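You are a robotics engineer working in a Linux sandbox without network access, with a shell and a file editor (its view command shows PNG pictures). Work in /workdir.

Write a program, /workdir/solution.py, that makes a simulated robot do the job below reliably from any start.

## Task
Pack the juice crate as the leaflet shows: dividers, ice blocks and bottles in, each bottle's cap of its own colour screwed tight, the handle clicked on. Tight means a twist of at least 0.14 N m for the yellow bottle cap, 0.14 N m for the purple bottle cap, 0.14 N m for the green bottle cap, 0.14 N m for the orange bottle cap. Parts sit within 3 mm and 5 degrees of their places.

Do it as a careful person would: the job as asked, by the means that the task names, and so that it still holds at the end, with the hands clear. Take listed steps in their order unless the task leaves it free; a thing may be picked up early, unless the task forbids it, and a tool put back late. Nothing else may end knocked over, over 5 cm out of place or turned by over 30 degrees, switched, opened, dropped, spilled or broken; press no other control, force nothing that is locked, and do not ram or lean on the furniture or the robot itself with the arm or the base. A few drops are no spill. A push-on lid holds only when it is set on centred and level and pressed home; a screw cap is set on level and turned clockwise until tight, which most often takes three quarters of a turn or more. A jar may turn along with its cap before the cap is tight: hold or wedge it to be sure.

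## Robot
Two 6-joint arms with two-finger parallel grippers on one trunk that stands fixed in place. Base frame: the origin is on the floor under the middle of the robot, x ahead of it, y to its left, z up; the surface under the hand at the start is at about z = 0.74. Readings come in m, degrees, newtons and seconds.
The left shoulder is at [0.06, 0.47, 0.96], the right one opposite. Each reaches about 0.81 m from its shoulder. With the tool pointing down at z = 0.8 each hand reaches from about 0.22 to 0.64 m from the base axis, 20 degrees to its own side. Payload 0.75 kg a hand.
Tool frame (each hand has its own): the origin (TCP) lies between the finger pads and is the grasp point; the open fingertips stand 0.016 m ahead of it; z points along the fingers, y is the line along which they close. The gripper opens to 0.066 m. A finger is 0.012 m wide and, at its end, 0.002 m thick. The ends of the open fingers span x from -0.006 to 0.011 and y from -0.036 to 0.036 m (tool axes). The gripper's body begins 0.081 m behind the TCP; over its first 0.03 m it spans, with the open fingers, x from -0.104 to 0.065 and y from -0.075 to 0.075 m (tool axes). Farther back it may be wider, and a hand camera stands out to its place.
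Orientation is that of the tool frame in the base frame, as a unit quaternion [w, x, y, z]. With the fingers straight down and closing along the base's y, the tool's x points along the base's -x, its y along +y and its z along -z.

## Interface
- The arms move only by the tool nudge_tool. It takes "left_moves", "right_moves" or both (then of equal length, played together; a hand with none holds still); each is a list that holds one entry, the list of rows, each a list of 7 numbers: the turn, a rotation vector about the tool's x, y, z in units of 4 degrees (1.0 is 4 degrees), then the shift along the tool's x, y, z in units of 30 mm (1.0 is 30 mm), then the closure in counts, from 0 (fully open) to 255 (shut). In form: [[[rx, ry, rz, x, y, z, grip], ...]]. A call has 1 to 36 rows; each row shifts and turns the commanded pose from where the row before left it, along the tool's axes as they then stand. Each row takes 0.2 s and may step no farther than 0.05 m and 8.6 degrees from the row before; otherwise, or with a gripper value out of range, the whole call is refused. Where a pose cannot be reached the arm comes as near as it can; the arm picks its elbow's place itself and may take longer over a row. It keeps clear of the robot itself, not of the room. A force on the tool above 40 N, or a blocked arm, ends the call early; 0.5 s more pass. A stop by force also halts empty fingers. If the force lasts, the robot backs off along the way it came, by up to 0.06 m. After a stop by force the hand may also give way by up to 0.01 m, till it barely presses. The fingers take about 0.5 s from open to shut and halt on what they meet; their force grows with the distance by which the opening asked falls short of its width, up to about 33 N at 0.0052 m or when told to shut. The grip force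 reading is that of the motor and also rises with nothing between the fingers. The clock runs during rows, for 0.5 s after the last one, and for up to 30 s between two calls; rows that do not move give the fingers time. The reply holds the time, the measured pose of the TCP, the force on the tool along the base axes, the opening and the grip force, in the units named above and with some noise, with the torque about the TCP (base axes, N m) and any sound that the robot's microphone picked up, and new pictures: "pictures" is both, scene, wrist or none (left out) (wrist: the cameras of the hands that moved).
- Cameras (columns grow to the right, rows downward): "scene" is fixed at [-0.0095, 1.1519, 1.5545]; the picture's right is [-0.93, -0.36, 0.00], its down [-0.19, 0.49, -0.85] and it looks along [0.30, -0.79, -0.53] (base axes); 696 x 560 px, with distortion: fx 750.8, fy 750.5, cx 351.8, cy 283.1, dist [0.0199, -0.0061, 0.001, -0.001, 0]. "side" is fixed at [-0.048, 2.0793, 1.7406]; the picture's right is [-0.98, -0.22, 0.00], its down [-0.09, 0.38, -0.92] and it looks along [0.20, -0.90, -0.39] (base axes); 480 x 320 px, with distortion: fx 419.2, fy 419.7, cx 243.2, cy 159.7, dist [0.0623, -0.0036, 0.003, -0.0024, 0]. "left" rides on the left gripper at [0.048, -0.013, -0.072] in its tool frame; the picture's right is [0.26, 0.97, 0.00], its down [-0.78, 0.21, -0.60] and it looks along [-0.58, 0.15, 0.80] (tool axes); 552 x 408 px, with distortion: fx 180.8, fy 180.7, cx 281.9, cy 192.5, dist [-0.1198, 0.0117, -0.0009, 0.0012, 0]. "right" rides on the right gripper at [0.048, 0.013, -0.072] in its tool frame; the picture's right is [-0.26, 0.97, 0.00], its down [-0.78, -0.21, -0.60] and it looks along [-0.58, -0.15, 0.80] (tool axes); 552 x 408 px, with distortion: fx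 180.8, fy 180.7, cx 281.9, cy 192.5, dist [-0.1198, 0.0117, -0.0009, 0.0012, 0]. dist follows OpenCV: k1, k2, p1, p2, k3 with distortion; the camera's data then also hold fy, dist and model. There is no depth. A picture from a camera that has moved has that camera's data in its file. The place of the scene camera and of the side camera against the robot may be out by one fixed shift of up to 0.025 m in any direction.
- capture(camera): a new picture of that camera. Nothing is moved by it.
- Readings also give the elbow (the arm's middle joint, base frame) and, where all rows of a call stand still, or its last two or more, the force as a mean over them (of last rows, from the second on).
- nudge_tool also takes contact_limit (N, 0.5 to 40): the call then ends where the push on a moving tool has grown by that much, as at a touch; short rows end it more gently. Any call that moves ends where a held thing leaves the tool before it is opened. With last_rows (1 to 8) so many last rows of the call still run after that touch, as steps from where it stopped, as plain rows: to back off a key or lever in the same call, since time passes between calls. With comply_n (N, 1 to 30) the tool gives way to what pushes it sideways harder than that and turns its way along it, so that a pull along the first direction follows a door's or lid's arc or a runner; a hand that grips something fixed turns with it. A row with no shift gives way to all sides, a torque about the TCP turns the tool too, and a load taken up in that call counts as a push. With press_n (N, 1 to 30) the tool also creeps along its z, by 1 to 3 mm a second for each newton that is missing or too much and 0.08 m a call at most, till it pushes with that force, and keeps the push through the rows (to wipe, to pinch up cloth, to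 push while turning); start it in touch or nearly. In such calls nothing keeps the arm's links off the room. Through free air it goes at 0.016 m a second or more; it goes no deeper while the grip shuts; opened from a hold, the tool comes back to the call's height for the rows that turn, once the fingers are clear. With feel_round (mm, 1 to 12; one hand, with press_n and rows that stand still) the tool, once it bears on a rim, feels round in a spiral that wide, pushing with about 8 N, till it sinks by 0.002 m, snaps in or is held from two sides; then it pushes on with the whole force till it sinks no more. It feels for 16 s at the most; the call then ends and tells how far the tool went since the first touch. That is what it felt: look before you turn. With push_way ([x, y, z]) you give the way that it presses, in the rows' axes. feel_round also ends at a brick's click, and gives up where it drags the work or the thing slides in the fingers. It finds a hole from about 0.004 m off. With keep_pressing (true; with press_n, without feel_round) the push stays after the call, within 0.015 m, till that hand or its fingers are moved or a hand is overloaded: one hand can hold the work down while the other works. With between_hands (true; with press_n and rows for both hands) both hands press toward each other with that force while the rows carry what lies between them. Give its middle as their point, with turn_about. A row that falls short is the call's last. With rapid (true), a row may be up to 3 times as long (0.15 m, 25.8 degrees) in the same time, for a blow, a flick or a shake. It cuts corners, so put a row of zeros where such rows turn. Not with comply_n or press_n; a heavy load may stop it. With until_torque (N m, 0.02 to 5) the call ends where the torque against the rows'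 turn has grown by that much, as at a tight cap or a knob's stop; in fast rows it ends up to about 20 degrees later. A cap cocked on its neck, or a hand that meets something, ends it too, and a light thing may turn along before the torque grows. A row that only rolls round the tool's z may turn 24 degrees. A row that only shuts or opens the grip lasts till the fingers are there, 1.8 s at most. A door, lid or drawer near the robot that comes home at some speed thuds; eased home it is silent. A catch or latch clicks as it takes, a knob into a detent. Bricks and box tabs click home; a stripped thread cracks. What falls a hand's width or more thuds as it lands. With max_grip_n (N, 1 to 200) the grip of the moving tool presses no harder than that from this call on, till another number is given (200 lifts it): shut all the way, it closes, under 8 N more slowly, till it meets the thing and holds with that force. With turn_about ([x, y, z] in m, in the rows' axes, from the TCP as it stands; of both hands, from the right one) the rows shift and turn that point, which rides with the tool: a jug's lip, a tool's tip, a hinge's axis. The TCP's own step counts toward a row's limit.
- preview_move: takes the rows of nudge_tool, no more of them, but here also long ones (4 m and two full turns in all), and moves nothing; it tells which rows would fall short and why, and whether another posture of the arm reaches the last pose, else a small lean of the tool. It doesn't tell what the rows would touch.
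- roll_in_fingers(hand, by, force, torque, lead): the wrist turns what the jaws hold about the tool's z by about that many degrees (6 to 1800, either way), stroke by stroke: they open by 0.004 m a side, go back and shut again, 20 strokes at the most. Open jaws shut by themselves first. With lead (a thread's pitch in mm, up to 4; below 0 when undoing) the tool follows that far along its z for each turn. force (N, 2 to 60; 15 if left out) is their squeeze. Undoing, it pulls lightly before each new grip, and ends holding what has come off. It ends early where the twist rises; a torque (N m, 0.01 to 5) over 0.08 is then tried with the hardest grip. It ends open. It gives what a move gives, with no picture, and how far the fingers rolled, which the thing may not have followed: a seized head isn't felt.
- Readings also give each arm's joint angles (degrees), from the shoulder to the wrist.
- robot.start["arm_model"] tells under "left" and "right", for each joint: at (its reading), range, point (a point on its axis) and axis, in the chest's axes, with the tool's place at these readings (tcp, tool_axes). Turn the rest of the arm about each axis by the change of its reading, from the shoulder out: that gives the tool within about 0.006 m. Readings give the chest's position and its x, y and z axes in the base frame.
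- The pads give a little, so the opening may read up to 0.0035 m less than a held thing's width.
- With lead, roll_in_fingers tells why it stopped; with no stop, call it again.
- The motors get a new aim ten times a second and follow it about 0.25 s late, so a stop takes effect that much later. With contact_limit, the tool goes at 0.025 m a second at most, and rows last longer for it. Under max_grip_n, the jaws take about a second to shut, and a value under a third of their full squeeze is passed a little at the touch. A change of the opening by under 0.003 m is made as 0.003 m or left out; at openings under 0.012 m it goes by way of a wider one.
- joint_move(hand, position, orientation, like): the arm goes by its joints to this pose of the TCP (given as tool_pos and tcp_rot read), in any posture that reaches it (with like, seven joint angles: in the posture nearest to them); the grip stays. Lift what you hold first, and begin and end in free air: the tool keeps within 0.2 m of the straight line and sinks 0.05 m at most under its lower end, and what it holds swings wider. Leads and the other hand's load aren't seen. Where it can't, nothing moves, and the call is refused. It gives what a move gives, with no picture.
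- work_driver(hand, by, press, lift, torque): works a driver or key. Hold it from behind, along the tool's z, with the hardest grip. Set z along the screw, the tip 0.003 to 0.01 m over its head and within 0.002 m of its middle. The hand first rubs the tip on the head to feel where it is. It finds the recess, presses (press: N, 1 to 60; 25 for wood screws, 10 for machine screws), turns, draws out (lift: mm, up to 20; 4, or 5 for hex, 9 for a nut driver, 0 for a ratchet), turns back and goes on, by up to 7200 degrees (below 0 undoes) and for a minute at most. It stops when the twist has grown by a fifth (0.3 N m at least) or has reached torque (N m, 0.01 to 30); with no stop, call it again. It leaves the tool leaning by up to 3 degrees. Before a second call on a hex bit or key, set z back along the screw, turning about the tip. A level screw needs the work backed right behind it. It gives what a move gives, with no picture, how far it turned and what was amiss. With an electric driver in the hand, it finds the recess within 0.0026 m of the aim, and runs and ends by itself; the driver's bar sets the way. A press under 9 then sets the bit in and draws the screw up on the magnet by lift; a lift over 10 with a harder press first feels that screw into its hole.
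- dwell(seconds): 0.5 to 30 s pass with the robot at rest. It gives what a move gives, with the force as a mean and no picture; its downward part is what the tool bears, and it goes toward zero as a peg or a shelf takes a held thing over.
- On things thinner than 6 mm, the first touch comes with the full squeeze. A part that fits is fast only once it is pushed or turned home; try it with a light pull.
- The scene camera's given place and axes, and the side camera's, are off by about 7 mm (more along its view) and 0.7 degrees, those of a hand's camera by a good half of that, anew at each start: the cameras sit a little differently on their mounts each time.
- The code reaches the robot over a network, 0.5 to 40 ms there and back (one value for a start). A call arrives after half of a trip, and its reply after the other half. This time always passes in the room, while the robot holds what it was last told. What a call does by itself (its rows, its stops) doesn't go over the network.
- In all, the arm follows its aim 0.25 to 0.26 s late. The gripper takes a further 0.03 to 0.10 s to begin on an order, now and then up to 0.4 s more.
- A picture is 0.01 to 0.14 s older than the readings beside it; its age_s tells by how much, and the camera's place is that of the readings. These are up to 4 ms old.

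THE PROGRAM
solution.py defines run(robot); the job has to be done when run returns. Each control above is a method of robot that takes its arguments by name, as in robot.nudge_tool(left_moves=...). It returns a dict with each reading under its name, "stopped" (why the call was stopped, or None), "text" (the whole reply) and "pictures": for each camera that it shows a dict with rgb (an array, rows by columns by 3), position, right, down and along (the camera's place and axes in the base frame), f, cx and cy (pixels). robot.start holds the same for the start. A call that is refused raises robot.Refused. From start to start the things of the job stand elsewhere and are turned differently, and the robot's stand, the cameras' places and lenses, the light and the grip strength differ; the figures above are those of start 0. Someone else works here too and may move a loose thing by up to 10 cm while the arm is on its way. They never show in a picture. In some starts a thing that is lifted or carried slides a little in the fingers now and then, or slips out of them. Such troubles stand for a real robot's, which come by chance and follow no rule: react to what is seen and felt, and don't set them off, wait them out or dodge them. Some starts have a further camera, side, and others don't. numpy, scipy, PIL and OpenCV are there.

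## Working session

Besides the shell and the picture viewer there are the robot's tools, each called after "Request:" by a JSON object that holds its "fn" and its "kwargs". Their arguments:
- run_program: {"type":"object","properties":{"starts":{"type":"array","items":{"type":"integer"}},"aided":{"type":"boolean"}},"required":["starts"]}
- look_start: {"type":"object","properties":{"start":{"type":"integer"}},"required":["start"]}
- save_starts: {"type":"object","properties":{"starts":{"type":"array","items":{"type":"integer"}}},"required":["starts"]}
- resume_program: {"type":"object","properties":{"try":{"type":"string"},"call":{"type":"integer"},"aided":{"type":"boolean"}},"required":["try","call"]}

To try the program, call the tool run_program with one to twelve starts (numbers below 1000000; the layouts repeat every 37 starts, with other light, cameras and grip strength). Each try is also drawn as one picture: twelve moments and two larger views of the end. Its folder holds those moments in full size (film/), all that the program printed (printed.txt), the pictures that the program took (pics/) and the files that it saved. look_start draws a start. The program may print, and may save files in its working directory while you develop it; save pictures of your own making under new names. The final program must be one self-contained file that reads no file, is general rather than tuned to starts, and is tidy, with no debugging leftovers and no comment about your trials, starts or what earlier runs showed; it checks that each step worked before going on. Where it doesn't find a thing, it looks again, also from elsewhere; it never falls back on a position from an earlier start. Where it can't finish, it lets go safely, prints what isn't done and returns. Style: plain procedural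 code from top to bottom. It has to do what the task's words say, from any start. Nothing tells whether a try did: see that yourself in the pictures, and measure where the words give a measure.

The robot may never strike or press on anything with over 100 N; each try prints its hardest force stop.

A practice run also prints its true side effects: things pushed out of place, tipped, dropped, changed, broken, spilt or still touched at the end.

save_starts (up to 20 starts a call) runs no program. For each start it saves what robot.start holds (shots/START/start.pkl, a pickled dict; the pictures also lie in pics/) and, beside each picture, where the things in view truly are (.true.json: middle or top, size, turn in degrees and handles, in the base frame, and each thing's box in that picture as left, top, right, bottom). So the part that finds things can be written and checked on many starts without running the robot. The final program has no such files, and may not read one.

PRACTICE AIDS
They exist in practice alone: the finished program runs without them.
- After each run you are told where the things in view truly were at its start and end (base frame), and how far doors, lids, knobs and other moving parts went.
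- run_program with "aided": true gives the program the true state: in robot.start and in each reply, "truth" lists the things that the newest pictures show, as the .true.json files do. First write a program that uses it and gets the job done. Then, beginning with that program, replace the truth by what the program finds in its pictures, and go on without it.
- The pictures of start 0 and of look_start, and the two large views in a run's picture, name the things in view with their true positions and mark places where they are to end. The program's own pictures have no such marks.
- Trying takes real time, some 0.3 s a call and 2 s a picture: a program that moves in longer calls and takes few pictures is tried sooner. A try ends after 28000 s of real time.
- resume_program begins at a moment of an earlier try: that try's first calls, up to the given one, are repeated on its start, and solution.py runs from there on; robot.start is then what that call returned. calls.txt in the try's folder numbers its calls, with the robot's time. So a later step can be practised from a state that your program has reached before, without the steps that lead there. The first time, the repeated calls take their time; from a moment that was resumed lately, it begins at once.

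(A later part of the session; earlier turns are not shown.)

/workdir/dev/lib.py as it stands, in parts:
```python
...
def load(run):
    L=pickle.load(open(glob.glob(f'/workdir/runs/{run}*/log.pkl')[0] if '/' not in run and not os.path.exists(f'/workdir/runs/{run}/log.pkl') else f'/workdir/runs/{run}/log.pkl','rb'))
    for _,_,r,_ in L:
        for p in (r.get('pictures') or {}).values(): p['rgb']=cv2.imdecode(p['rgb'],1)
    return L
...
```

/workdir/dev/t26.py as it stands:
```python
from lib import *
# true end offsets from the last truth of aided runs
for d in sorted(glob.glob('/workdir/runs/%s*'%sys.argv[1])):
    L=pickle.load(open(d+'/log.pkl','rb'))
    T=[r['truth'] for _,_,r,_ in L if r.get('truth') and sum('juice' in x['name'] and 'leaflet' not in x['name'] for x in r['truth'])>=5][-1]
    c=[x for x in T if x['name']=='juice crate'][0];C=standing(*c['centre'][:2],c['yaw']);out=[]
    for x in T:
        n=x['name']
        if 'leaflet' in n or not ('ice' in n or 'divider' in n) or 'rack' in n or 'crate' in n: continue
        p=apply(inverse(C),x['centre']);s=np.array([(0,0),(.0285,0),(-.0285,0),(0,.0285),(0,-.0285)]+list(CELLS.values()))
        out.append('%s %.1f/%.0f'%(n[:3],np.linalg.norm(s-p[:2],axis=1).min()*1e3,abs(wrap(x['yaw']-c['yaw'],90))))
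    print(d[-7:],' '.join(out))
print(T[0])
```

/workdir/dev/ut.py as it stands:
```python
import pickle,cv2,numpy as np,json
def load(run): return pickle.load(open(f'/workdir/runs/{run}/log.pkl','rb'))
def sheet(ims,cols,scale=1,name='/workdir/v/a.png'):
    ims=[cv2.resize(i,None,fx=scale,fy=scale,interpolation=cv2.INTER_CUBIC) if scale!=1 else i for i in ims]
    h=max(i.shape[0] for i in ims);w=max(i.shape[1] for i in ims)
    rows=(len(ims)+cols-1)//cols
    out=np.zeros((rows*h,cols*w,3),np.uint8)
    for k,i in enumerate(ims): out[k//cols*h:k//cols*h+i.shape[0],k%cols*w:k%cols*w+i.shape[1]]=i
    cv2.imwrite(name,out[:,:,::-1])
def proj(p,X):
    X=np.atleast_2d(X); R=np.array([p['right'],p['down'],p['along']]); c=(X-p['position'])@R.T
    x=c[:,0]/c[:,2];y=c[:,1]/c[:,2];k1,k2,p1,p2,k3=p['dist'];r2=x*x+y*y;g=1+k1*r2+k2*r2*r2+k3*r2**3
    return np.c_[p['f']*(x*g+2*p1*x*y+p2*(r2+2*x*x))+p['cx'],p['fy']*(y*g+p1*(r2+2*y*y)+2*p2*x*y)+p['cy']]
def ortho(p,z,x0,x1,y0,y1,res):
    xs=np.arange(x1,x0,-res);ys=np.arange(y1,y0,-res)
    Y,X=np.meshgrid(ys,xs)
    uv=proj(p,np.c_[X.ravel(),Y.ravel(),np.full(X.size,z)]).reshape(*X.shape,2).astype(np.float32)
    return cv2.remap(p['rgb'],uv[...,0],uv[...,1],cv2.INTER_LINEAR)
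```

View /workdir/runs/023_start28/film.png

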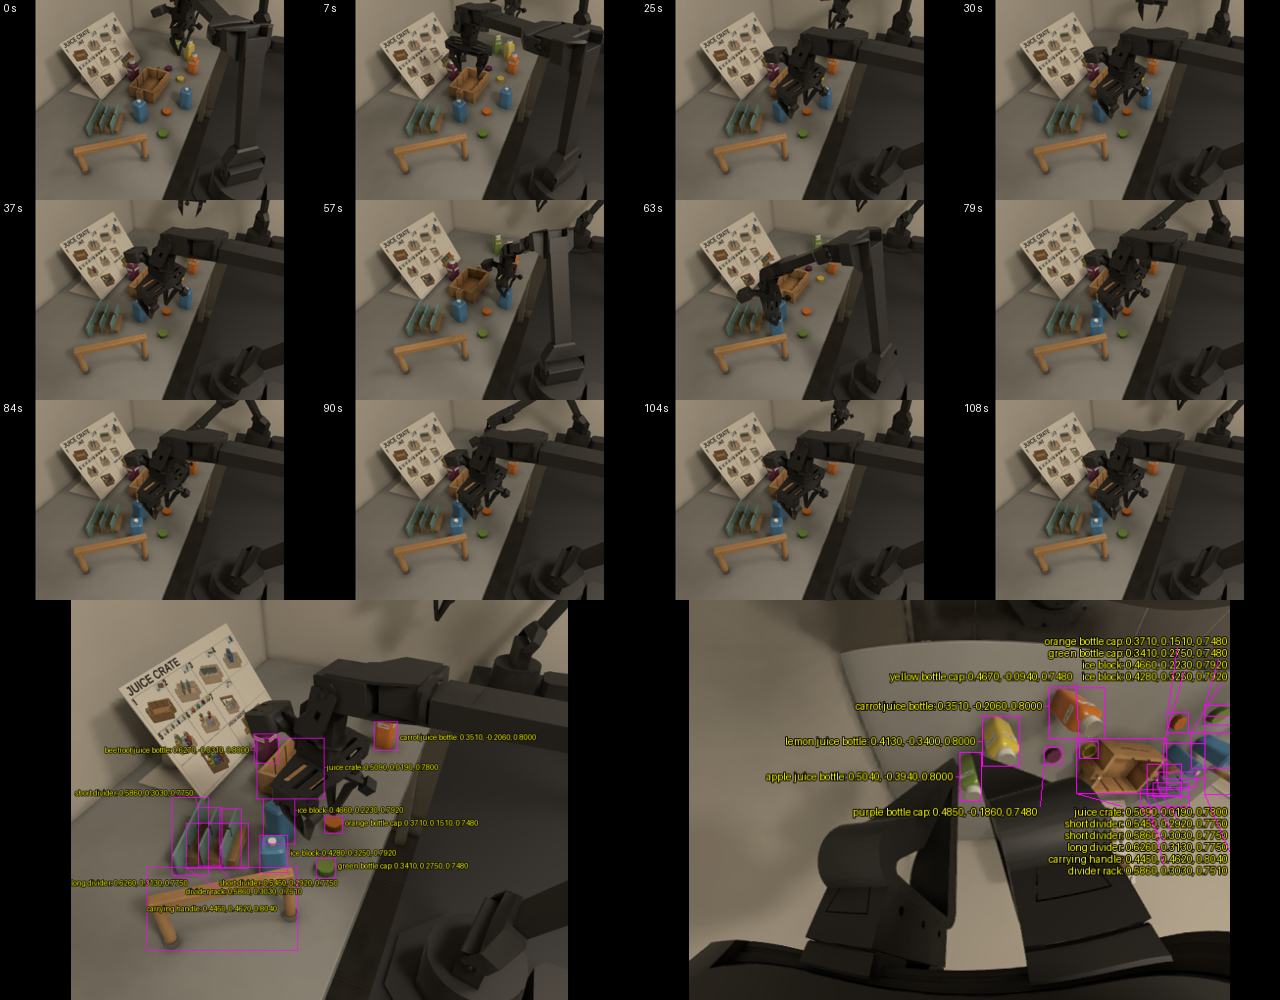

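View /workdir/runs/023_start31/film.png

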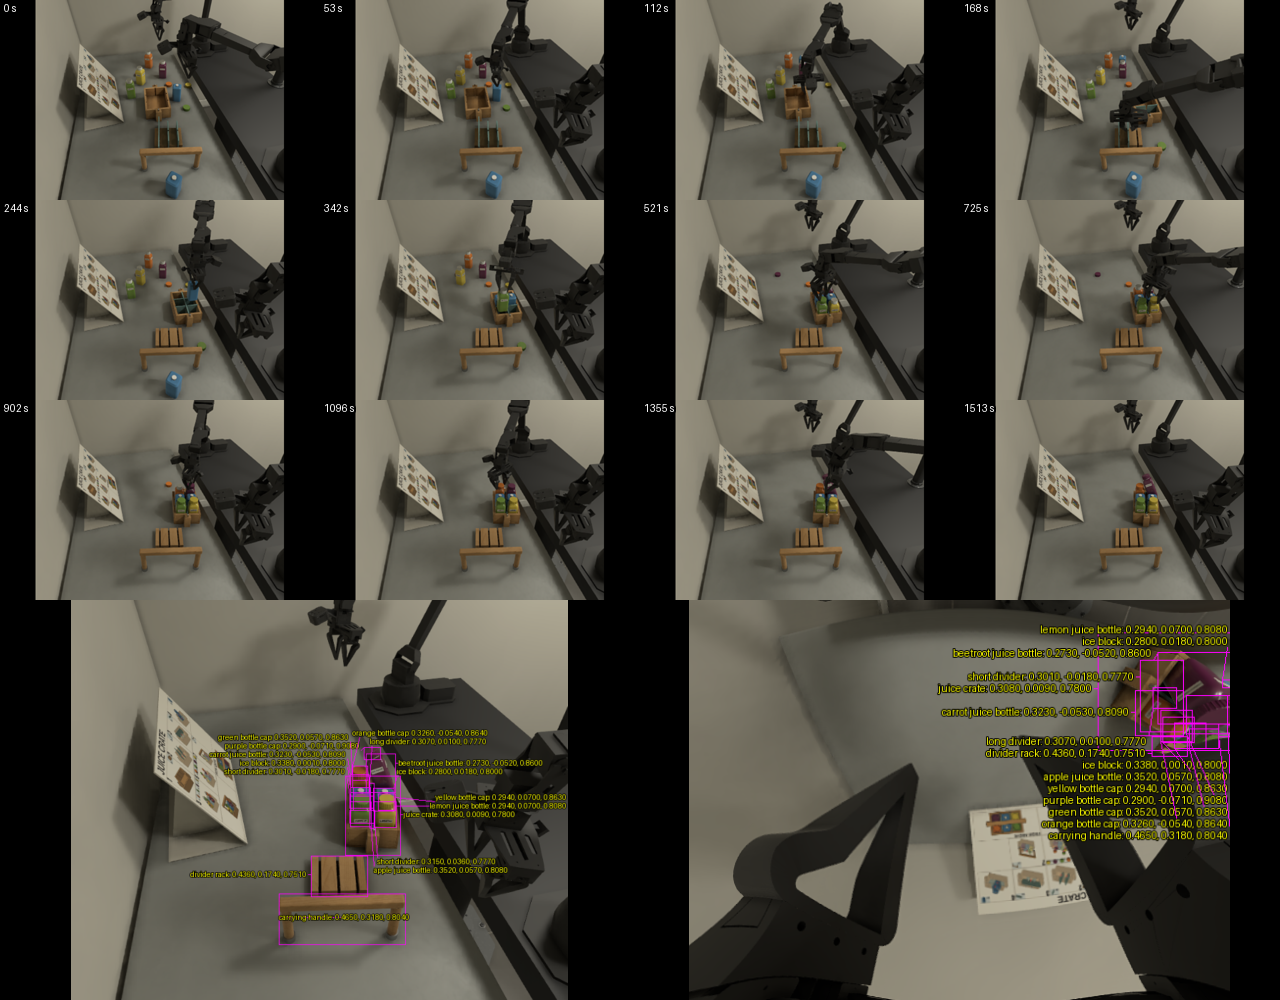

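```bash
cd /workdir/runs/023_start31; wc -l calls.txt; tail -60 calls.txt | cut -c1-200; ls pics | tail -30; cat /workdir/dev/vw.py; cat /workdir/dev/src/99_dev.py
```

```text
589 calls.txt
530 1328.8 s nudge_tool
531 1329.8 s nudge_tool
532 1333.7 s nudge_tool
533 1337.2 s nudge_tool
534 1340.5 s nudge_tool
535 1343.7 s nudge_tool
536 1347.0 s nudge_tool
537 1351.0 s nudge_tool
538 1354.8 s nudge_tool
539 1358.0 s nudge_tool
540 1361.5 s nudge_tool
541 1362.5 s nudge_tool
542 1366.3 s nudge_tool
543 1370.0 s nudge_tool
544 1373.6 s nudge_tool
545 1377.2 s nudge_tool
546 1380.9 s nudge_tool
547 1383.3 s nudge_tool
548 1385.8 s nudge_tool
549 1386.8 s nudge_tool
550 1390.6 s nudge_tool
551 1394.1 s nudge_tool
552 1397.5 s nudge_tool
553 1400.6 s nudge_tool
554 1403.8 s nudge_tool
555 1407.9 s nudge_tool
556 1411.7 s nudge_tool
557 1415.0 s nudge_tool
558 1418.4 s nudge_tool
559 1419.4 s nudge_tool
560 1423.2 s nudge_tool
561 1426.9 s nudge_tool
562 1430.6 s nudge_tool
563 1434.3 s nudge_tool
564 1437.9 s nudge_tool
565 1440.3 s nudge_tool
566 1442.8 s nudge_tool
567 1443.8 s nudge_tool
568 1447.6 s nudge_tool
569 1451.1 s nudge_tool
570 1454.4 s nudge_tool
571 1457.6 s nudge_tool
572 1460.8 s nudge_tool
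573 1464.8 s nudge_tool
574 1468.6 s nudge_tool
575 1472.0 s nudge_tool
576 1475.4 s nudge_tool
577 1476.4 s nudge_tool
578 1480.2 s nudge_tool
579 1483.9 s nudge_tool
580 1487.6 s nudge_tool
581 1491.2 s nudge_tool
582 1494.9 s nudge_tool
583 1497.3 s nudge_tool
584 1499.7 s nudge_tool
585 1500.7 s nudge_tool
586 1504.6 s nudge_tool
587 1508.0 s nudge_tool
588 1511.5 s nudge_tool
589 1512.5 s nudge_tool
625_left.json
625_left.png
626_left.json
626_left.png
627_left.json
627_left.png
629_right.json
629_right.png
630_right.json
630_right.png
632_left.json
632_left.png
633_left.json
633_left.png
635_right.json
635_right.png
636_right.json
636_right.png
637_right.json
637_right.png
639_left.json
639_left.png
641_right.json
641_right.png
643_left.json
643_left.png
644_left.json
644_left.png
646_left.json
646_left.png
from lib import *
# usage: vw.py run scale cols call[:x0,y0,x1,y1] ...
L=load(sys.argv[1]);ims=[]
for a in sys.argv[4:]:
    raw=a.endswith('r');a=a.rstrip('r');i,*c=a.split(':');ims.append(draw(view_at(L,int(i),match=not raw),float(sys.argv[2]),c and list(map(int,c[0].split(',')))))
sheet(ims,int(sys.argv[3]))

# ---- development harness
import pickle, time, traceback, os
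np.set_printoptions(precision=2, suppress=True, linewidth=220)
class Logged:
    def __init__(s, robot):
        s.robot = robot; s.Refused = robot.Refused; s.start = robot.start; s.log = [('start', {}, s.strip(robot.start), None)]; s.last = robot.start; s.t0 = time.time()
    def strip(s, r):
        r = dict(r)
        if r.get('pictures'): r['pictures'] = {k: dict(p, rgb=cv2.imencode('.png', p['rgb'])[1]) for k, p in r['pictures'].items() if k in ('left', 'right')}
        return r
    def __getattr__(s, name):
        def call(**kw):
            state = snapshot()
            r = getattr(s.robot, name)(**kw); s.last = r
            s.log.append((name, kw, s.strip(r), state)); return r
        return call
def snapshot():
    return dict(hands={n: {k: np.copy(h[k]) for k in ('pose', 'errors', 'mount', 'tint', 'lead', 'joints', 'load') if k in h} for n, h in HANDS.items()},
                things={n: dict(pose=t['pose'], parent=t['parent'] and t['parent']['name'], support=t['support'], expected=t['expected'], lost=t['lost']) for n, t in THINGS.items()})
_notes = []
def note(*a):
    R = WORLD['robot']; _notes.append('%d %.0fs ' % (len(R.log) - 1, R.last['t']) + ' '.join(('%.3g' % x if isinstance(x, (float, np.floating)) else '[' + ' '.join('%.1f' % v if abs(x).max() > 1 else '%.2f' % v for v in x) + ']' if isinstance(x, np.ndarray) else str(x)) for x in a))
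    open('notes.txt', 'a').write(_notes[-1] + '\n')
def force_of(hand): return np.array(WORLD['robot'].last[hand['name'] + '_force'])
def note_matches(view, matches): view['matches'] = matches
def checkpoint(name):
    pickle.dump((HANDS, THINGS, {k: v for k, v in WORLD.items() if k != 'robot'}), open('state_%s.pkl' % name, 'wb'))
def restore(robot, path):
    h, t, w = pickle.load(open(path, 'rb')); HANDS.update(h); THINGS.update(t); WORLD.update(w, robot=robot); take_in(robot.start)
_follows = []; _follow = follow
def follow(hand, tools, picture=False, pause=0, touching=False, **options):
    before, lead = hand['joints'].copy(), hand['lead'].copy(); goals = arm_joints(hand, np.array(tools)); start = arm_joints(hand, hand['pose'])
    r = _follow(hand, tools, picture, pause, touching, **options)
    _follows.append(dict(hand=hand['name'], start=start, lead=lead, goals=goals, end=arm_joints(hand, hand['pose']), err=hand['pose'][:3, 3] - tools[-1][:3, 3], stopped=r['stopped'], touching=touching, limit=options.get('contact_limit'), load=hand['load'], call=len(WORLD['robot'].log) - 1))
    return r
_run = run
def run(robot):
    R = Logged(robot)
    try: _run(R)
    except Exception: print(traceback.format_exc()[-1500:])
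    R.log.append(('end', {}, {}, snapshot()))
    print('calls', len(R.log), 'wall %.0f' % (time.time() - R.t0))
    pickle.dump(_follows, open('follows.pkl', 'wb'))
    pickle.dump(R.log, open('log.pkl', 'wb'))
```

```bash
cd /workdir/runs/023_start31; ls pics/*.png | wc -l; ls pics/*.png | tail -75 | xargs -n1 basename | tr '\n' ' '; cat pics/646_left.json | head -c 900; echo; sed -n 490,531p calls.txt | tr '\n' ';'; cat /workdir/dev/src/30_arms.py
```

```text
265
517_right.png 524_right.png 526_left.png 527_left.png 528_left.png 535_left.png 536_left.png 538_right.png 539_right.png 540_right.png 547_right.png 548_right.png 550_right.png 551_right.png 552_right.png 554_right.png 555_right.png 557_left.png 558_left.png 560_right.png 561_right.png 562_right.png 564_left.png 566_right.png 568_left.png 569_left.png 570_left.png 572_right.png 574_right.png 576_left.png 577_left.png 579_right.png 580_right.png 581_right.png 583_left.png 585_right.png 587_left.png 588_left.png 589_left.png 591_right.png 592_right.png 594_left.png 596_left.png 598_right.png 599_right.png 600_right.png 602_left.png 604_right.png 606_left.png 607_left.png 608_left.png 610_right.png 611_right.png 613_left.png 614_left.png 616_right.png 617_right.png 618_right.png 621_left.png 623_right.png 625_left.png 626_left.png 627_left.png 629_right.png 630_right.png 632_left.png 633_left.png 635_right.png 636_right.png 637_right.png 639_left.png 641_right.png 643_left.png 644_left.png 646_left.png {"position": [0.365, 0.3467, 1.0677], "right": [-0.1956, 0.9786, -0.0646], "down": [0.5386, 0.1622, 0.8268], "along": [0.8195, 0.1269, -0.5588], "f": 180.8, "cx": 281.9, "cy": 192.5, "fy": 180.7, "dist": [-0.1198, 0.0117, -0.0009, 0.0012, 0], "model": "radial", "age_s": 0.022}
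490 1214.1 s nudge_tool;491 1215.0 s nudge_tool;492 1216.5 s nudge_tool;493 1218.1 s nudge_tool;494 1220.0 s nudge_tool;495 1221.7 s nudge_tool;496 1223.1 s nudge_tool;497 1224.4 s nudge_tool;498 1226.4 s nudge_tool;499 1230.0 s nudge_tool;500 1233.2 s nudge_tool;501 1237.2 s nudge_tool;502 1241.0 s nudge_tool;503 1244.3 s nudge_tool;504 1247.8 s nudge_tool;505 1248.7 s nudge_tool;506 1252.6 s nudge_tool;507 1256.3 s nudge_tool;508 1259.9 s nudge_tool;509 1263.5 s nudge_tool;510 1267.2 s nudge_tool;511 1269.6 s nudge_tool;512 1272.0 s nudge_tool;513 1273.0 s nudge_tool;514 1276.9 s nudge_tool;515 1280.4 s nudge_tool;516 1283.6 s nudge_tool;517 1286.8 s nudge_tool;518 1290.0 s nudge_tool;519 1294.1 s nudge_tool;520 1297.9 s nudge_tool;521 1301.2 s nudge_tool;522 1304.6 s nudge_tool;523 1305.5 s nudge_tool;524 1309.4 s nudge_tool;525 1313.1 s nudge_tool;526 1316.8 s nudge_tool;527 1320.3 s nudge_tool;528 1324.0 s nudge_tool;529 1326.4 s nudge_tool;530 1328.8 s nudge_tool;531 1329.8 s nudge_tool;
# ---------------------------------------------------------------- the arms

LINKS = (((0, 0, 0), UP), ((0, 0, 0), ACROSS), ((0.06, 0, 0.3), ACROSS),
         ((0, 0, 0.3), UP), ((0, 0, 0), ACROSS), ((0, 0, 0), UP))
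HAND_LENGTH = 0.1997
OPENING, FINGERTIP = 0.066, 0.016
LOWEST, HIGHEST = np.array([[-150, -95, 30, -130, 8, -170], [150, 69.5, 165, 130, 120, 170]])
SAG = np.array([0, -0.9, -0.5, 0, -0.3, 0])               # how far each joint's aim lies from where it rests
PLAY = np.array([0.15, 0.75, 0.42, 0.12, 0.18, 0.22])       # how far friction holds it back, either way
LINK_MASSES = ((0.8, 1, (0.02, 0, 0.2)), (0.7, 2, (0, 0, 0.15)), (0.9, 5, (-0.01, 0, 0.1)))

# An arm's errors: joint offsets, give under its own weight and under a load, the places of its shoulder and its
# tool, and a passing rest that holds only near the present posture.
PASSING = spread(0.15, 0.6)
ARM_SPREAD = block_diag(np.diag(np.square([1, 1.2, 1.2, 2.5, 2.5, 2.5, 0.1, 0.15, 0.4, 0.4, 0.15, 0.2, 0.6, 0.6])),
                        spread(0.4, 3), spread((0.3, 0.3, 1), 1), PASSING)


def joint_frames(hand, joints):
    """The frames of the six joints and of the tool."""
    frames = [pose(hand['shoulder'])]
    for (offset, axis), angle in zip(LINKS, joints):
        frames.append(frames[-1] @ pose(offset, turn(axis, angle)))
    return frames[1:] + [frames[-1] @ pose((0, 0, HAND_LENGTH))]


def arm_joints(hand, tools):
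    """The joint angles for tool poses, elbow up. Out of reach, the elbow comes out straight."""
    x, y, z = np.moveaxis(tools[..., :3, 3] - HAND_LENGTH * tools[..., :3, 2] - hand['shoulder'], -1, 0)
    upper, fore, kink = np.hypot(0.06, 0.3), 0.3, np.arctan2(0.06, 0.3)
    swing = np.arctan2(y, x)
    bend = np.arccos(np.clip((x * x + y * y + z * z - upper ** 2 - fore ** 2) / (2 * upper * fore), -1, 1))
    pitch = np.arctan2(np.hypot(x, y), z) - np.arctan2(fore * np.sin(bend), upper + fore * np.cos(bend)) + bend
    along = np.stack([np.cos(swing) * np.sin(pitch), np.sin(swing) * np.sin(pitch), np.cos(pitch)], -1)
    aside = np.stack([-np.sin(swing), np.cos(swing), 0 * swing], -1)
    wrist = np.stack([np.cross(aside, along), aside, along], -2) @ tools[..., :3, :3]
    return np.degrees(np.stack([swing, pitch - bend - kink, bend + kink,
                                np.arctan2(wrist[..., 1, 2], wrist[..., 0, 2]),
                                np.arccos(np.clip(wrist[..., 2, 2], -1, 1)),
                                np.arctan2(wrist[..., 2, 1], -wrist[..., 2, 0])], -1))


def effort(hand, tools):
    """How awkward tool poses are for an arm: infinite where it cannot take them."""
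    joints = arm_joints(hand, tools)
    cost = (3 * ramp(joints[..., 2], 70, 30) ** 2 + 2 * ramp(joints[..., 4], 35, 10) ** 2
            + 2 * ramp(joints[..., 2], 135, 165) ** 2 + 2 * ramp(np.abs(joints[..., 5]), 110, 170) ** 2
            + 2 * ramp(joints[..., 1], 62, 70) ** 2 + (joints[..., 3] / 100) ** 2)
    return np.where(np.all((joints > LOWEST) & (joints < HIGHEST), -1), cost, np.inf)


def weight_torques(frames, masses):
    """The torques that masses (kg, joint, place on its link) put on the four joints that bear them."""
    torques = np.zeros(6)
    for mass, link, place in masses:
        for joint in range(1, min(link, 4) + 1):
            arm = apply(frames[link], place) - frames[joint][:3, 3]
            axis = frames[joint][:3, :3] @ LINKS[joint][1]
            torques[joint] += 9.81 * mass * (arm[0] * axis[1] - arm[1] * axis[0])
    return torques[1:5]


def true_tools(hand, joints, error_sets):
    """Where the tool really is at these joint readings, for each set of errors."""
    frames = joint_frames(hand, joints)
    own = weight_torques(frames, LINK_MASSES)
    load = weight_torques(frames, [(hand['load'], 6, (0, 0, 0))])
    shoulder, tools = pose(hand['shoulder']), []
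    for errors in error_sets:
        angles = joints + errors[:6]
        angles[1:5] += errors[6:10] * own + errors[10:14] * load
        tools.append(shoulder @ twisted(errors[14:20]) @ inverse(shoulder) @ joint_frames(hand, angles)[-1]
                     @ twisted(errors[20:26] + errors[26:]))
    return tools


def true_tool(hand, joints):
    return true_tools(hand, joints, [hand['errors']])[0]


def error_slopes(hand):
    """How the true tool pose changes with each of the arm's errors."""
    tools = true_tools(hand, hand['joints'], hand['errors'] + 1e-5 * np.eye(len(hand['errors'])))
    changes = inverse(hand['pose']) @ np.array(tools)
    return np.c_[rotvec(changes[:, :3, :3]), changes[:, :3, 3]].T / 1e-5


def read_tool(hand, reply):
    w, x, y, z = reply[hand['name'] + '_tcp_rot']
    return pose(reply[hand['name'] + '_tool_pos'], Rotation.from_quat([x, y, z, w]).as_matrix())


def drift(hand, before):
    """Forget an arm's passing error by as much as it has moved."""
    stays = np.exp(-np.linalg.norm(hand['joints'] - before) / 40)
    passing = slice(hand['columns'].stop - 6, hand['columns'].stop)
    hand['errors'][-6:] *= stays
    WORLD['covariance'][passing] *= stays
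    WORLD['covariance'][:, passing] *= stays
    WORLD['covariance'][passing, passing] += (1 - stays ** 2) * PASSING
    refresh()


def take_in(reply):
    """Note the readings of a reply."""
    WORLD['snapped'] |= 'snap' in reply.get('heard', '')
    for hand in HANDS.values():
        before, hand['joints'] = hand['joints'], arm_joints(hand, read_tool(hand, reply))
        hand['width'] = reply[hand['name'] + '_width']
        drift(hand, before)
    return reply


def nudge(hand, steps, picture=False, **options):
    """Play steps, which are twists in the tool's frame, with the grip as it is asked for."""
    closure = float(np.clip(255 * (1 - hand['opening'] / OPENING), 0, 255))
    rows = []
    for step in steps:
        count = 1 + int(max(np.linalg.norm(step[3:]) / 0.048, np.degrees(np.linalg.norm(step[:3])) / 8.4))
        for part in range(count):
            shift = twisted(step * part / count)[:3, :3].T @ step[3:]
            rows.append([*(np.degrees(step[:3]) / 4 / count).tolist(), *(shift / 0.03 / count).tolist(), closure])
    while True:
        now, rows = rows[:36], rows[36:]
        shots = dict(pictures='wrist') if picture and not rows else {}
        reply = take_in(WORLD['robot'].nudge_tool(**{hand['name'] + '_moves': [now]}, **shots, **options))
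        if reply['stopped'] or not rows:
            return reply


def rest(rows):
    return [np.zeros(6)] * rows


def follow(hand, tools, picture=False, pause=0, touching=False, **options):
    """Take the tool through true poses. Each joint's aim leads it by its friction, so that it keeps to the way.
    While the tool is touching something, what it falls short by is a push, which the next call takes back."""
    goals = arm_joints(hand, np.array(tools))
    last = goals[-1].copy()
    for _ in range(3):
        last += wrap(goals[-1] - arm_joints(hand, true_tool(hand, last)))
    first = wrap(hand['joints'] - arm_joints(hand, hand['pose']))
    goals += first + np.linspace(0, 1, len(goals) + 1)[1:, None] * (last - goals[-1] - first)
    joints, lead, steps = hand['joints'], hand['lead'], []
    aim = joint_frames(hand, joints + SAG + lead)[-1]
    for goal in goals:
        lead = np.clip(lead + 4 * (goal - joints), -PLAY, PLAY)
        joints, before, aim = goal, aim, joint_frames(hand, goal + SAG + lead)[-1]
        steps.append(twist_of(inverse(before) @ aim))
    reply = nudge(hand, steps + rest(pause), picture, **options)
    lead = 0 * lead if reply['stopped'] else lead + joints - hand['joints']
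    hand['lead'] = lead if touching else np.clip(lead, -PLAY, PLAY)
    return reply


def line(start, end, stride=0.03, spins=0):
    """Poses along a straight line. They turn about the vertical the short way, or with whole spins more."""
    change = end[:3, :3] @ start[:3, :3].T
    yaw = np.degrees(np.arctan2(change[1, 0] - change[0, 1], change[0, 0] + change[1, 1]))
    lean = np.degrees(rotvec(turn(UP, -yaw) @ change))
    yaw += 360 * spins
    way = end[:3, 3] - start[:3, 3]
    count = 1 + int(max(np.linalg.norm(way) / stride, np.hypot(yaw, np.linalg.norm(lean)) / 7))
    return [pose(start[:3, 3] + share * way, turn(UP, share * yaw) @ turn(lean, share) @ start[:3, :3])
            for share in np.arange(1, count + 1) / count]


def settle(hand, goal, tolerance=0.001, tries=4):
    """Trim the tool onto a pose that it is close to."""
    for _ in range(tries):
        distance, angle = apart(hand['pose'], goal)
        if distance < tolerance and angle < tolerance * 500:
            break
        follow(hand, line(hand['pose'], goal, 0.01), pause=1)


def roll(hand, **options):
    reply = take_in(WORLD['robot'].roll_in_fingers(hand=hand['name'], force=20, **options))
    hand['lead'] = np.zeros(6)
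    return reply


def set_grip(hand, opening, picture=False):
    hand['opening'] = opening
    return nudge(hand, rest(2), picture)
```

```bash
cd /workdir/runs/023_start31; cat > /workdir/dev/cs.py <<'E'
import sys,cv2,numpy as np,glob
run,lo,hi,scale,cols=sys.argv[1],int(sys.argv[2]),int(sys.argv[3]),float(sys.argv[4]),int(sys.argv[5])
ims=[]
for f in sorted(glob.glob('/workdir/runs/%s/pics/*.png'%run)):
    n=int(f.split('/')[-1].split('_')[0])
    if lo<=n<=hi:
        im=cv2.imread(f); im=np.clip(im*1.5,0,255).astype(np.uint8)
        im=cv2.resize(im[:330,100:480],None,fx=scale,fy=scale,interpolation=cv2.INTER_AREA); cv2.putText(im,f.split('/')[-1][:-4],(4,14),0,0.5,(0,255,255),1); ims.append(im)
while len(ims)%cols: ims.append(ims[0]*0)
cv2.imwrite('/workdir/v/a.png',np.vstack([np.hstack(ims[i:i+cols]) for i in range(0,len(ims),cols)]))
E
python /workdir/dev/cs.py 023_start31 526 562 0.8 5; sed -n 455,490p calls.txt | tr '\n' ';'
```

```text
455 1140.8 s nudge_tool;456 1142.4 s nudge_tool;457 1143.6 s nudge_tool;458 1144.5 s nudge_tool;459 1157.2 s roll_in_fingers;460 1158.7 s nudge_tool;461 1159.7 s nudge_tool;462 1161.1 s nudge_tool;463 1162.9 s nudge_tool;464 1164.6 s nudge_tool;465 1165.6 s nudge_tool;466 1166.8 s nudge_tool;467 1167.7 s nudge_tool;468 1168.8 s nudge_tool;469 1169.9 s nudge_tool;470 1171.4 s nudge_tool;471 1176.7 s nudge_tool;472 1181.5 s nudge_tool;473 1182.9 s nudge_tool;474 1184.8 s nudge_tool;475 1186.5 s nudge_tool;476 1187.6 s nudge_tool;477 1189.2 s nudge_tool;478 1190.2 s nudge_tool;479 1191.1 s nudge_tool;480 1192.2 s nudge_tool;481 1193.8 s nudge_tool;482 1195.7 s nudge_tool;483 1200.8 s nudge_tool;484 1205.8 s nudge_tool;485 1207.2 s nudge_tool;486 1209.1 s nudge_tool;487 1210.9 s nudge_tool;488 1212.0 s nudge_tool;489 1213.1 s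 nudge_tool;490 1214.1 s nudge_tool;
```

View /workdir/v/a.png

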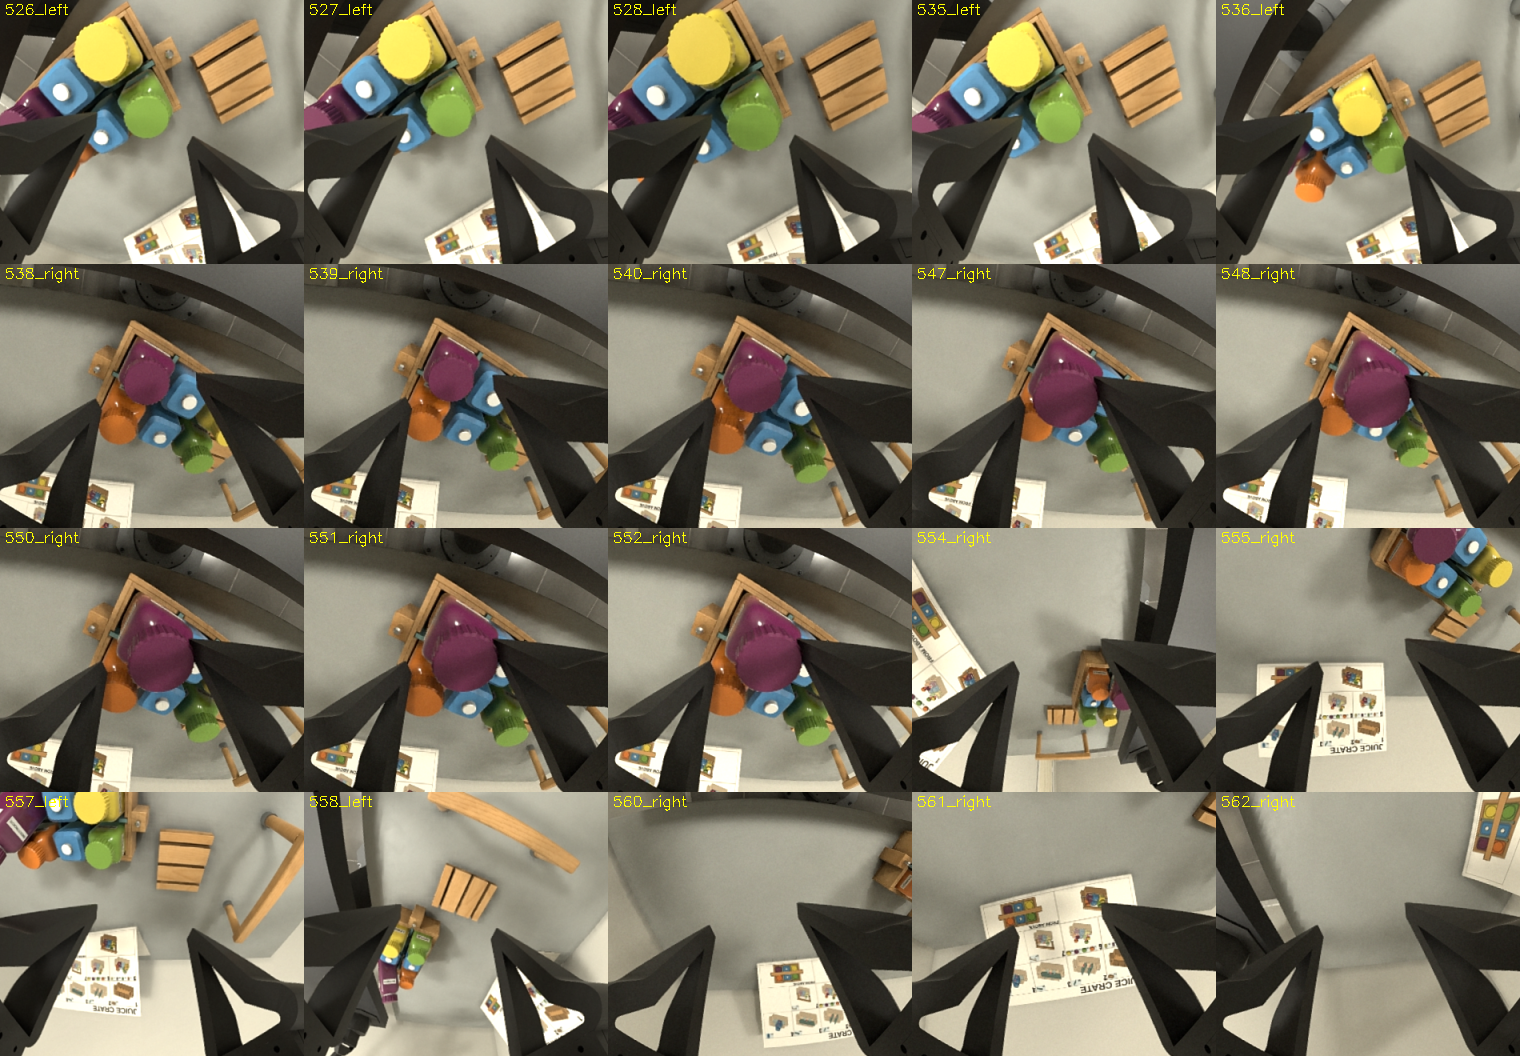

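```bash
cd /workdir/runs/023_start31; python - <<'E'
import json,cv2,numpy as np
ims=[]
for n in (538,539,540,547,548,550):
    j=json.load(open('pics/%d_right.json'%n)); print(n,j['position'],j['along'],j['age_s'])
    im=cv2.imread('pics/%d_right.png'%n); im=np.clip(im*1.7,0,255).astype(np.uint8)[50:260,160:430]; im=cv2.resize(im,None,fx=1.8,fy=1.8,interpolation=cv2.INTER_CUBIC); cv2.putText(im,str(n),(4,14),0,0.5,(0,255,255),1); ims.append(im)
cv2.imwrite('/workdir/v/a.png',np.vstack([np.hstack(ims[:3]),np.hstack(ims[3:])]))
E
```

```text
538 [0.2202, -0.0557, 0.9878] [0.5448, 0.1509, -0.8248] 0.032
539 [0.2212, -0.0549, 0.9893] [0.553, 0.1444, -0.8206] 0.02
540 [0.2218, -0.0549, 0.9692] [0.5575, 0.1489, -0.8167] 0.027
547 [0.2252, -0.0588, 0.9835] [0.5556, 0.157, -0.8165] 0.044
548 [0.2257, -0.057, 0.9916] [0.5535, 0.1685, -0.8156] 0.044
550 [0.2272, -0.0573, 0.9706] [0.5584, 0.1678, -0.8125] 0.035
```

View /workdir/v/a.png

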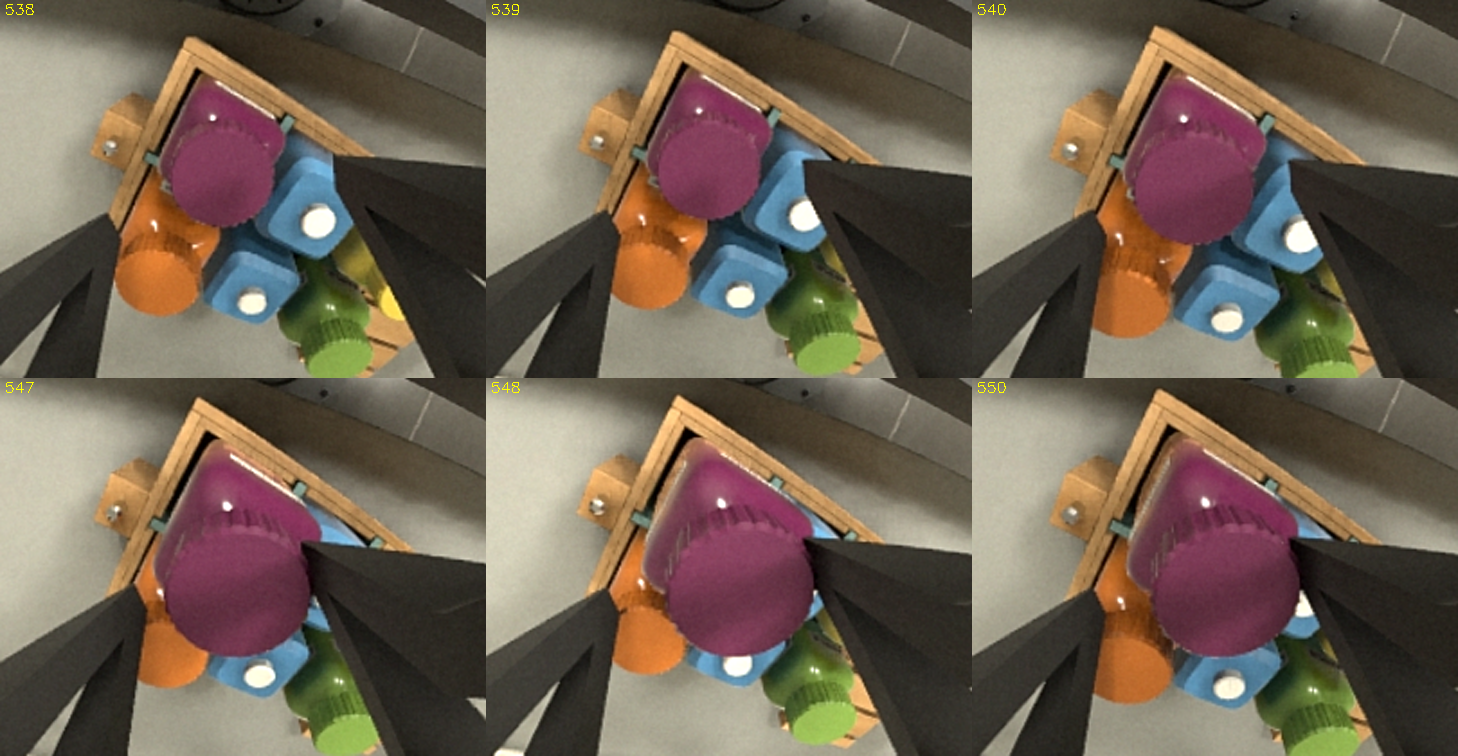

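```bash
cd /workdir; cat > solution.py <<'E'
import numpy as np, cv2
def show(tag, r):
    t = {x['name']: x for x in r.get('truth', [])} if isinstance(r.get('truth'), list) else {}
    s = ' '.join('%s %s' % (k[:8], np.round(np.array(v.get('middle', v.get('top'))) * 1e3, 1)) for k, v in t.items() if 'purple' in k or 'beet' in k)
    print(tag, np.round(np.array(r['right_tool_pos']) * 1e3, 1), r['right_width'], r['right_force'], r['right_finger_force'], r.get('stopped'), s)
def run(robot):
    r = robot.start; show('start', r); w = r['right_width']; g = 255 * (1 - w / 0.066)
    print(str(r.get('truth'))[:300])
    go = lambda rows, **k: robot.nudge_tool(right_moves=[rows], pictures='both', **k)
    show('still', go([[0, 0, 0, 0, 0, 0, g]]))
    show('up', go([[0, 0, 0, 0, 0, -0.375, g]] * 4 + [[0, 0, 0, 0, 0, 0, g]]))
    show('wait', go([[0, 0, 0, 0, 0, 0, g]] * 5))
    show('down', go([[0, 0, 0, 0, 0, 0.15, g]] * 10, contact_limit=12))
    show('open', go([[0, 0, 0, 0, 0, 0, 0]] * 2))
    show('up', go([[0, 0, 0, 0, 0, -0.375, 0]] * 4 + [[0, 0, 0, 0, 0, 0, 0]]))
E
```

```text
(no output)
```

Request:
{"fn": "resume_program", "kwargs": {"try": "023_start31", "call": 488, "aided": true}}

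```text
start 31: the program crashed; ended at 1212 s after 0 calls; force stops 0; side effects: none; picture: runs/024_start31/film.png
truly, at the start (base frame, m): juice crate middle [0.45, -0.06, 0.78], turned -95.0 degrees; short divider middle [0.399, 0.181, 0.775], turned -101.0 degrees; short divider middle [0.44, 0.173, 0.775], turned -101.0 degrees; long divider middle [0.481, 0.165, 0.775], turned -101.0 degrees; ice block middle [0.328, -0.096, 0.792], turned -20.0 degrees; ice block middle [0.476, 0.41, 0.792], turned 138.0 degrees; lemon juice bottle middle [0.508, -0.3, 0.8], turned -36.0 degrees; beetroot juice bottle middle [0.357, -0.341, 0.8], turned -105.0 degrees; apple juice bottle middle [0.58, -0.178, 0.8], turned 2.0 degrees; carrot juice bottle middle [0.428, -0.489, 0.8], turned -118.0 degrees; yellow bottle cap middle [0.224, -0.2, 0.748], turned 27.0 degrees; purple bottle cap middle [0.519, -0.395, 0.748], turned 130.0 degrees; green bottle cap middle [0.297, -0.005, 0.748], turned -76.0 degrees; orange bottle cap middle [0.341, -0.237, 0.748], turned 127.0 degrees; carrying handle middle [0.465, 0.318, 0.804], turned -10.0 degrees; divider rack middle [0.44, 0.173, 0.751], turned -101.0 degrees
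truly, at the end (base frame, m): juice crate middle [0.308, 0.009, 0.78], turned -105.0 degrees; short divider middle [0.315, 0.036, 0.777], turned -15.0 degrees; short divider middle [0.301, -0.018, 0.777], turned -15.0 degrees; long divider middle [0.307, 0.01, 0.777], turned -105.0 degrees; ice block middle [0.281, 0.016, 0.8], turned 76.0 degrees; ice block middle [0.338, 0.001, 0.8], turned 166.0 degrees; lemon juice bottle middle [0.294, 0.07, 0.808], turned -15.0 degrees; beetroot juice bottle middle [0.264, -0.036, 0.808], turned -15.0 degrees; apple juice bottle middle [0.352, 0.057, 0.808], turned -15.0 degrees; carrot juice bottle middle [0.32, -0.052, 0.808], turned 165.0 degrees; yellow bottle cap middle [0.294, 0.07, 0.863], turned -103.0 degrees; purple bottle cap middle [0.264, -0.036, 0.863], turned -151.0 degrees; green bottle cap middle [0.352, 0.057, 0.863], turned -118.0 degrees; orange bottle cap middle [0.32, -0.052, 0.863], turned -121.0 degrees; carrying handle middle [0.465, 0.318, 0.804], turned -10.0 degrees; divider rack middle [0.436, 0.174, 0.751], turned -101.0 degrees
Traceback (most recent call last):
  File "solution.py", line 7, in run
    r = robot.start; show('start', r); w = r['right_width']; g = 255 * (1 - w / 0.066)
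                     ~~~~^^^^^^^^^^^^
  File "solution.py", line 4, in show
    s = ' '.join('%s %s' % (k[:8], np.round(np.array(v.get('middle', v.get('top'))) * 1e3, 1)) for k, v in t.items() if 'purple' in k or 'beet' in k)
  File "solution.py", line 4, in <genexpr>
    s = ' '.join('%s %s' % (k[:8], np.round(np.array(v.get('middle', v.get('top'))) * 1e3, 1)) for k, v in t.items() if 'purple' in k or 'beet' in k)
                                            ~~~~~~~~~~~~~~~~~~~~~~~~~~~~~~~~~~~~~~~~^~~~~
TypeError: unsupported operand type(s) for *: 'NoneType' and 'float'
```

```bash
cd /workdir; grep -n "truth" dev/lib.py dev/t26.py | head -8; sed -i "s/np.round(np.array(v.get('middle', v.get('top'))) \* 1e3, 1))/[x for x in v.values() if isinstance(x, list) and len(x) == 3][:1])/" solution.py; grep -n purple solution.py
```

```text
dev/lib.py:24:def truth_errors(truth):
dev/lib.py:27:        k=t['kind'];c=[x for x in truth if 'leaflet' not in x['name'] and (dict(crate='crate',rack='rack',short='short',long='long',ice='ice',handle='handle').get(k,'#') in x['name'] or (k=='cap' and x['name']==t['name'].replace('cap','bottle cap')) or (k=='bottle' and x['name'].endswith('bottle') and COL[x['name'].split()[0]] in t['name']))]
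dev/lib.py:41:TRUTHS=pickle.load(open('/workdir/dev/truths.pkl','rb'))
dev/lib.py:43:def from_truth(k,edge=None):
dev/t26.py:2:# true end offsets from the last truth of aided runs
dev/t26.py:5:    T=[r['truth'] for _,_,r,_ in L if r.get('truth') and sum('juice' in x['name'] and 'leaflet' not in x['name'] for x in r['truth'])>=5][-1]
4:    s = ' '.join('%s %s' % (k[:8], [x for x in v.values() if isinstance(x, list) and len(x) == 3][:1]) for k, v in t.items() if 'purple' in k or 'beet' in k)
```

Request:
{"fn": "resume_program", "kwargs": {"try": "023_start31", "call": 488, "aided": true}}

```text
start 31: the program ran to its end; ended at 1221 s after 6 calls; force stops 0; side effects: none; picture: runs/025_start31/film.png
truly, at the start (base frame, m): juice crate middle [0.45, -0.06, 0.78], turned -95.0 degrees; short divider middle [0.399, 0.181, 0.775], turned -101.0 degrees; short divider middle [0.44, 0.173, 0.775], turned -101.0 degrees; long divider middle [0.481, 0.165, 0.775], turned -101.0 degrees; ice block middle [0.328, -0.096, 0.792], turned -20.0 degrees; ice block middle [0.476, 0.41, 0.792], turned 138.0 degrees; lemon juice bottle middle [0.508, -0.3, 0.8], turned -36.0 degrees; beetroot juice bottle middle [0.357, -0.341, 0.8], turned -105.0 degrees; apple juice bottle middle [0.58, -0.178, 0.8], turned 2.0 degrees; carrot juice bottle middle [0.428, -0.489, 0.8], turned -118.0 degrees; yellow bottle cap middle [0.224, -0.2, 0.748], turned 27.0 degrees; purple bottle cap middle [0.519, -0.395, 0.748], turned 130.0 degrees; green bottle cap middle [0.297, -0.005, 0.748], turned -76.0 degrees; orange bottle cap middle [0.341, -0.237, 0.748], turned 127.0 degrees; carrying handle middle [0.465, 0.318, 0.804], turned -10.0 degrees; divider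 rack middle [0.44, 0.173, 0.751], turned -101.0 degrees
truly, at the end (base frame, m): juice crate middle [0.308, 0.009, 0.78], turned -105.0 degrees; short divider middle [0.315, 0.036, 0.777], turned -15.0 degrees; short divider middle [0.301, -0.018, 0.777], turned -15.0 degrees; long divider middle [0.307, 0.01, 0.777], turned -105.0 degrees; ice block middle [0.281, 0.016, 0.8], turned 76.0 degrees; ice block middle [0.338, 0.001, 0.8], turned 166.0 degrees; lemon juice bottle middle [0.294, 0.07, 0.808], turned -15.0 degrees; beetroot juice bottle middle [0.264, -0.036, 0.808], turned -15.0 degrees; apple juice bottle middle [0.352, 0.057, 0.808], turned -15.0 degrees; carrot juice bottle middle [0.32, -0.052, 0.808], turned 165.0 degrees; yellow bottle cap middle [0.294, 0.07, 0.863], turned -103.0 degrees; purple bottle cap middle [0.264, -0.036, 0.863], turned -151.0 degrees; green bottle cap middle [0.352, 0.057, 0.863], turned -118.0 degrees; orange bottle cap middle [0.32, -0.052, 0.863], turned -121.0 degrees; carrying handle middle [0.465, 0.318, 0.804], turned -10.0 degrees; divider rack middle [0.436, 0.174, 0.751], turned -101.0 degrees
start [267.2 -43.1 871.4] 0.0571 [-0.1, 0.2, 1.7] 0.1 None beetroot [[0.264, -0.036, 0.808]] purple b [[0.264, -0.036, 0.863]]
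[{'name': 'juice crate', 'centre': [0.308, 0.009, 0.78], 'size': [0.23, 0.129, 0.08], 'yaw': -105.0, 'tilt': 0, 'foot_top_z': [0.74, 0.82]}, {'name': 'short divider', 'centre': [0.315, 0.036, 0.777], 'size': [0.116, 0.005, 0.058], 'yaw': -15.0, 'tilt': 0, 'foot_top_z': [0.748, 0.806]}, {'name': 'sho
still [267.2 -43.2 871.2] 0.0571 [0.8, -0.6, 0.6] 0.0 None beetroot [[0.264, -0.036, 0.808]] purple b [[0.264, -0.036, 0.863]]
up [266.7 -45.1 899.4] 0.0571 [-0.6, 0.0, -1.0] 0.1 None beetroot [[0.264, -0.036, 0.808]] purple b [[0.264, -0.036, 0.863]]
wait [266.8 -44.6 900.5] 0.0571 [0.4, 1.4, -0.8] 0.1 None beetroot [[0.264, -0.036, 0.808]] purple b [[0.264, -0.036, 0.863]]
down [268.1 -42.6 872.4] 0.0571 [0.2, 0.0, 1.4] 0.1 None beetroot [[0.264, -0.036, 0.808]] purple b [[0.264, -0.036, 0.863]]
open [268.  -42.7 872.1] 0.066 [0.8, 0.8, 0.7] 0.1 None beetroot [[0.264, -0.036, 0.808]] purple b [[0.264, -0.036, 0.863]]
up [266.5 -45.  899.5] 0.066 [-0.5, 0.8, -0.6] 0.0 None beetroot [[0.264, -0.036, 0.808]] purple b [[0.264, -0.036, 0.863]]
```

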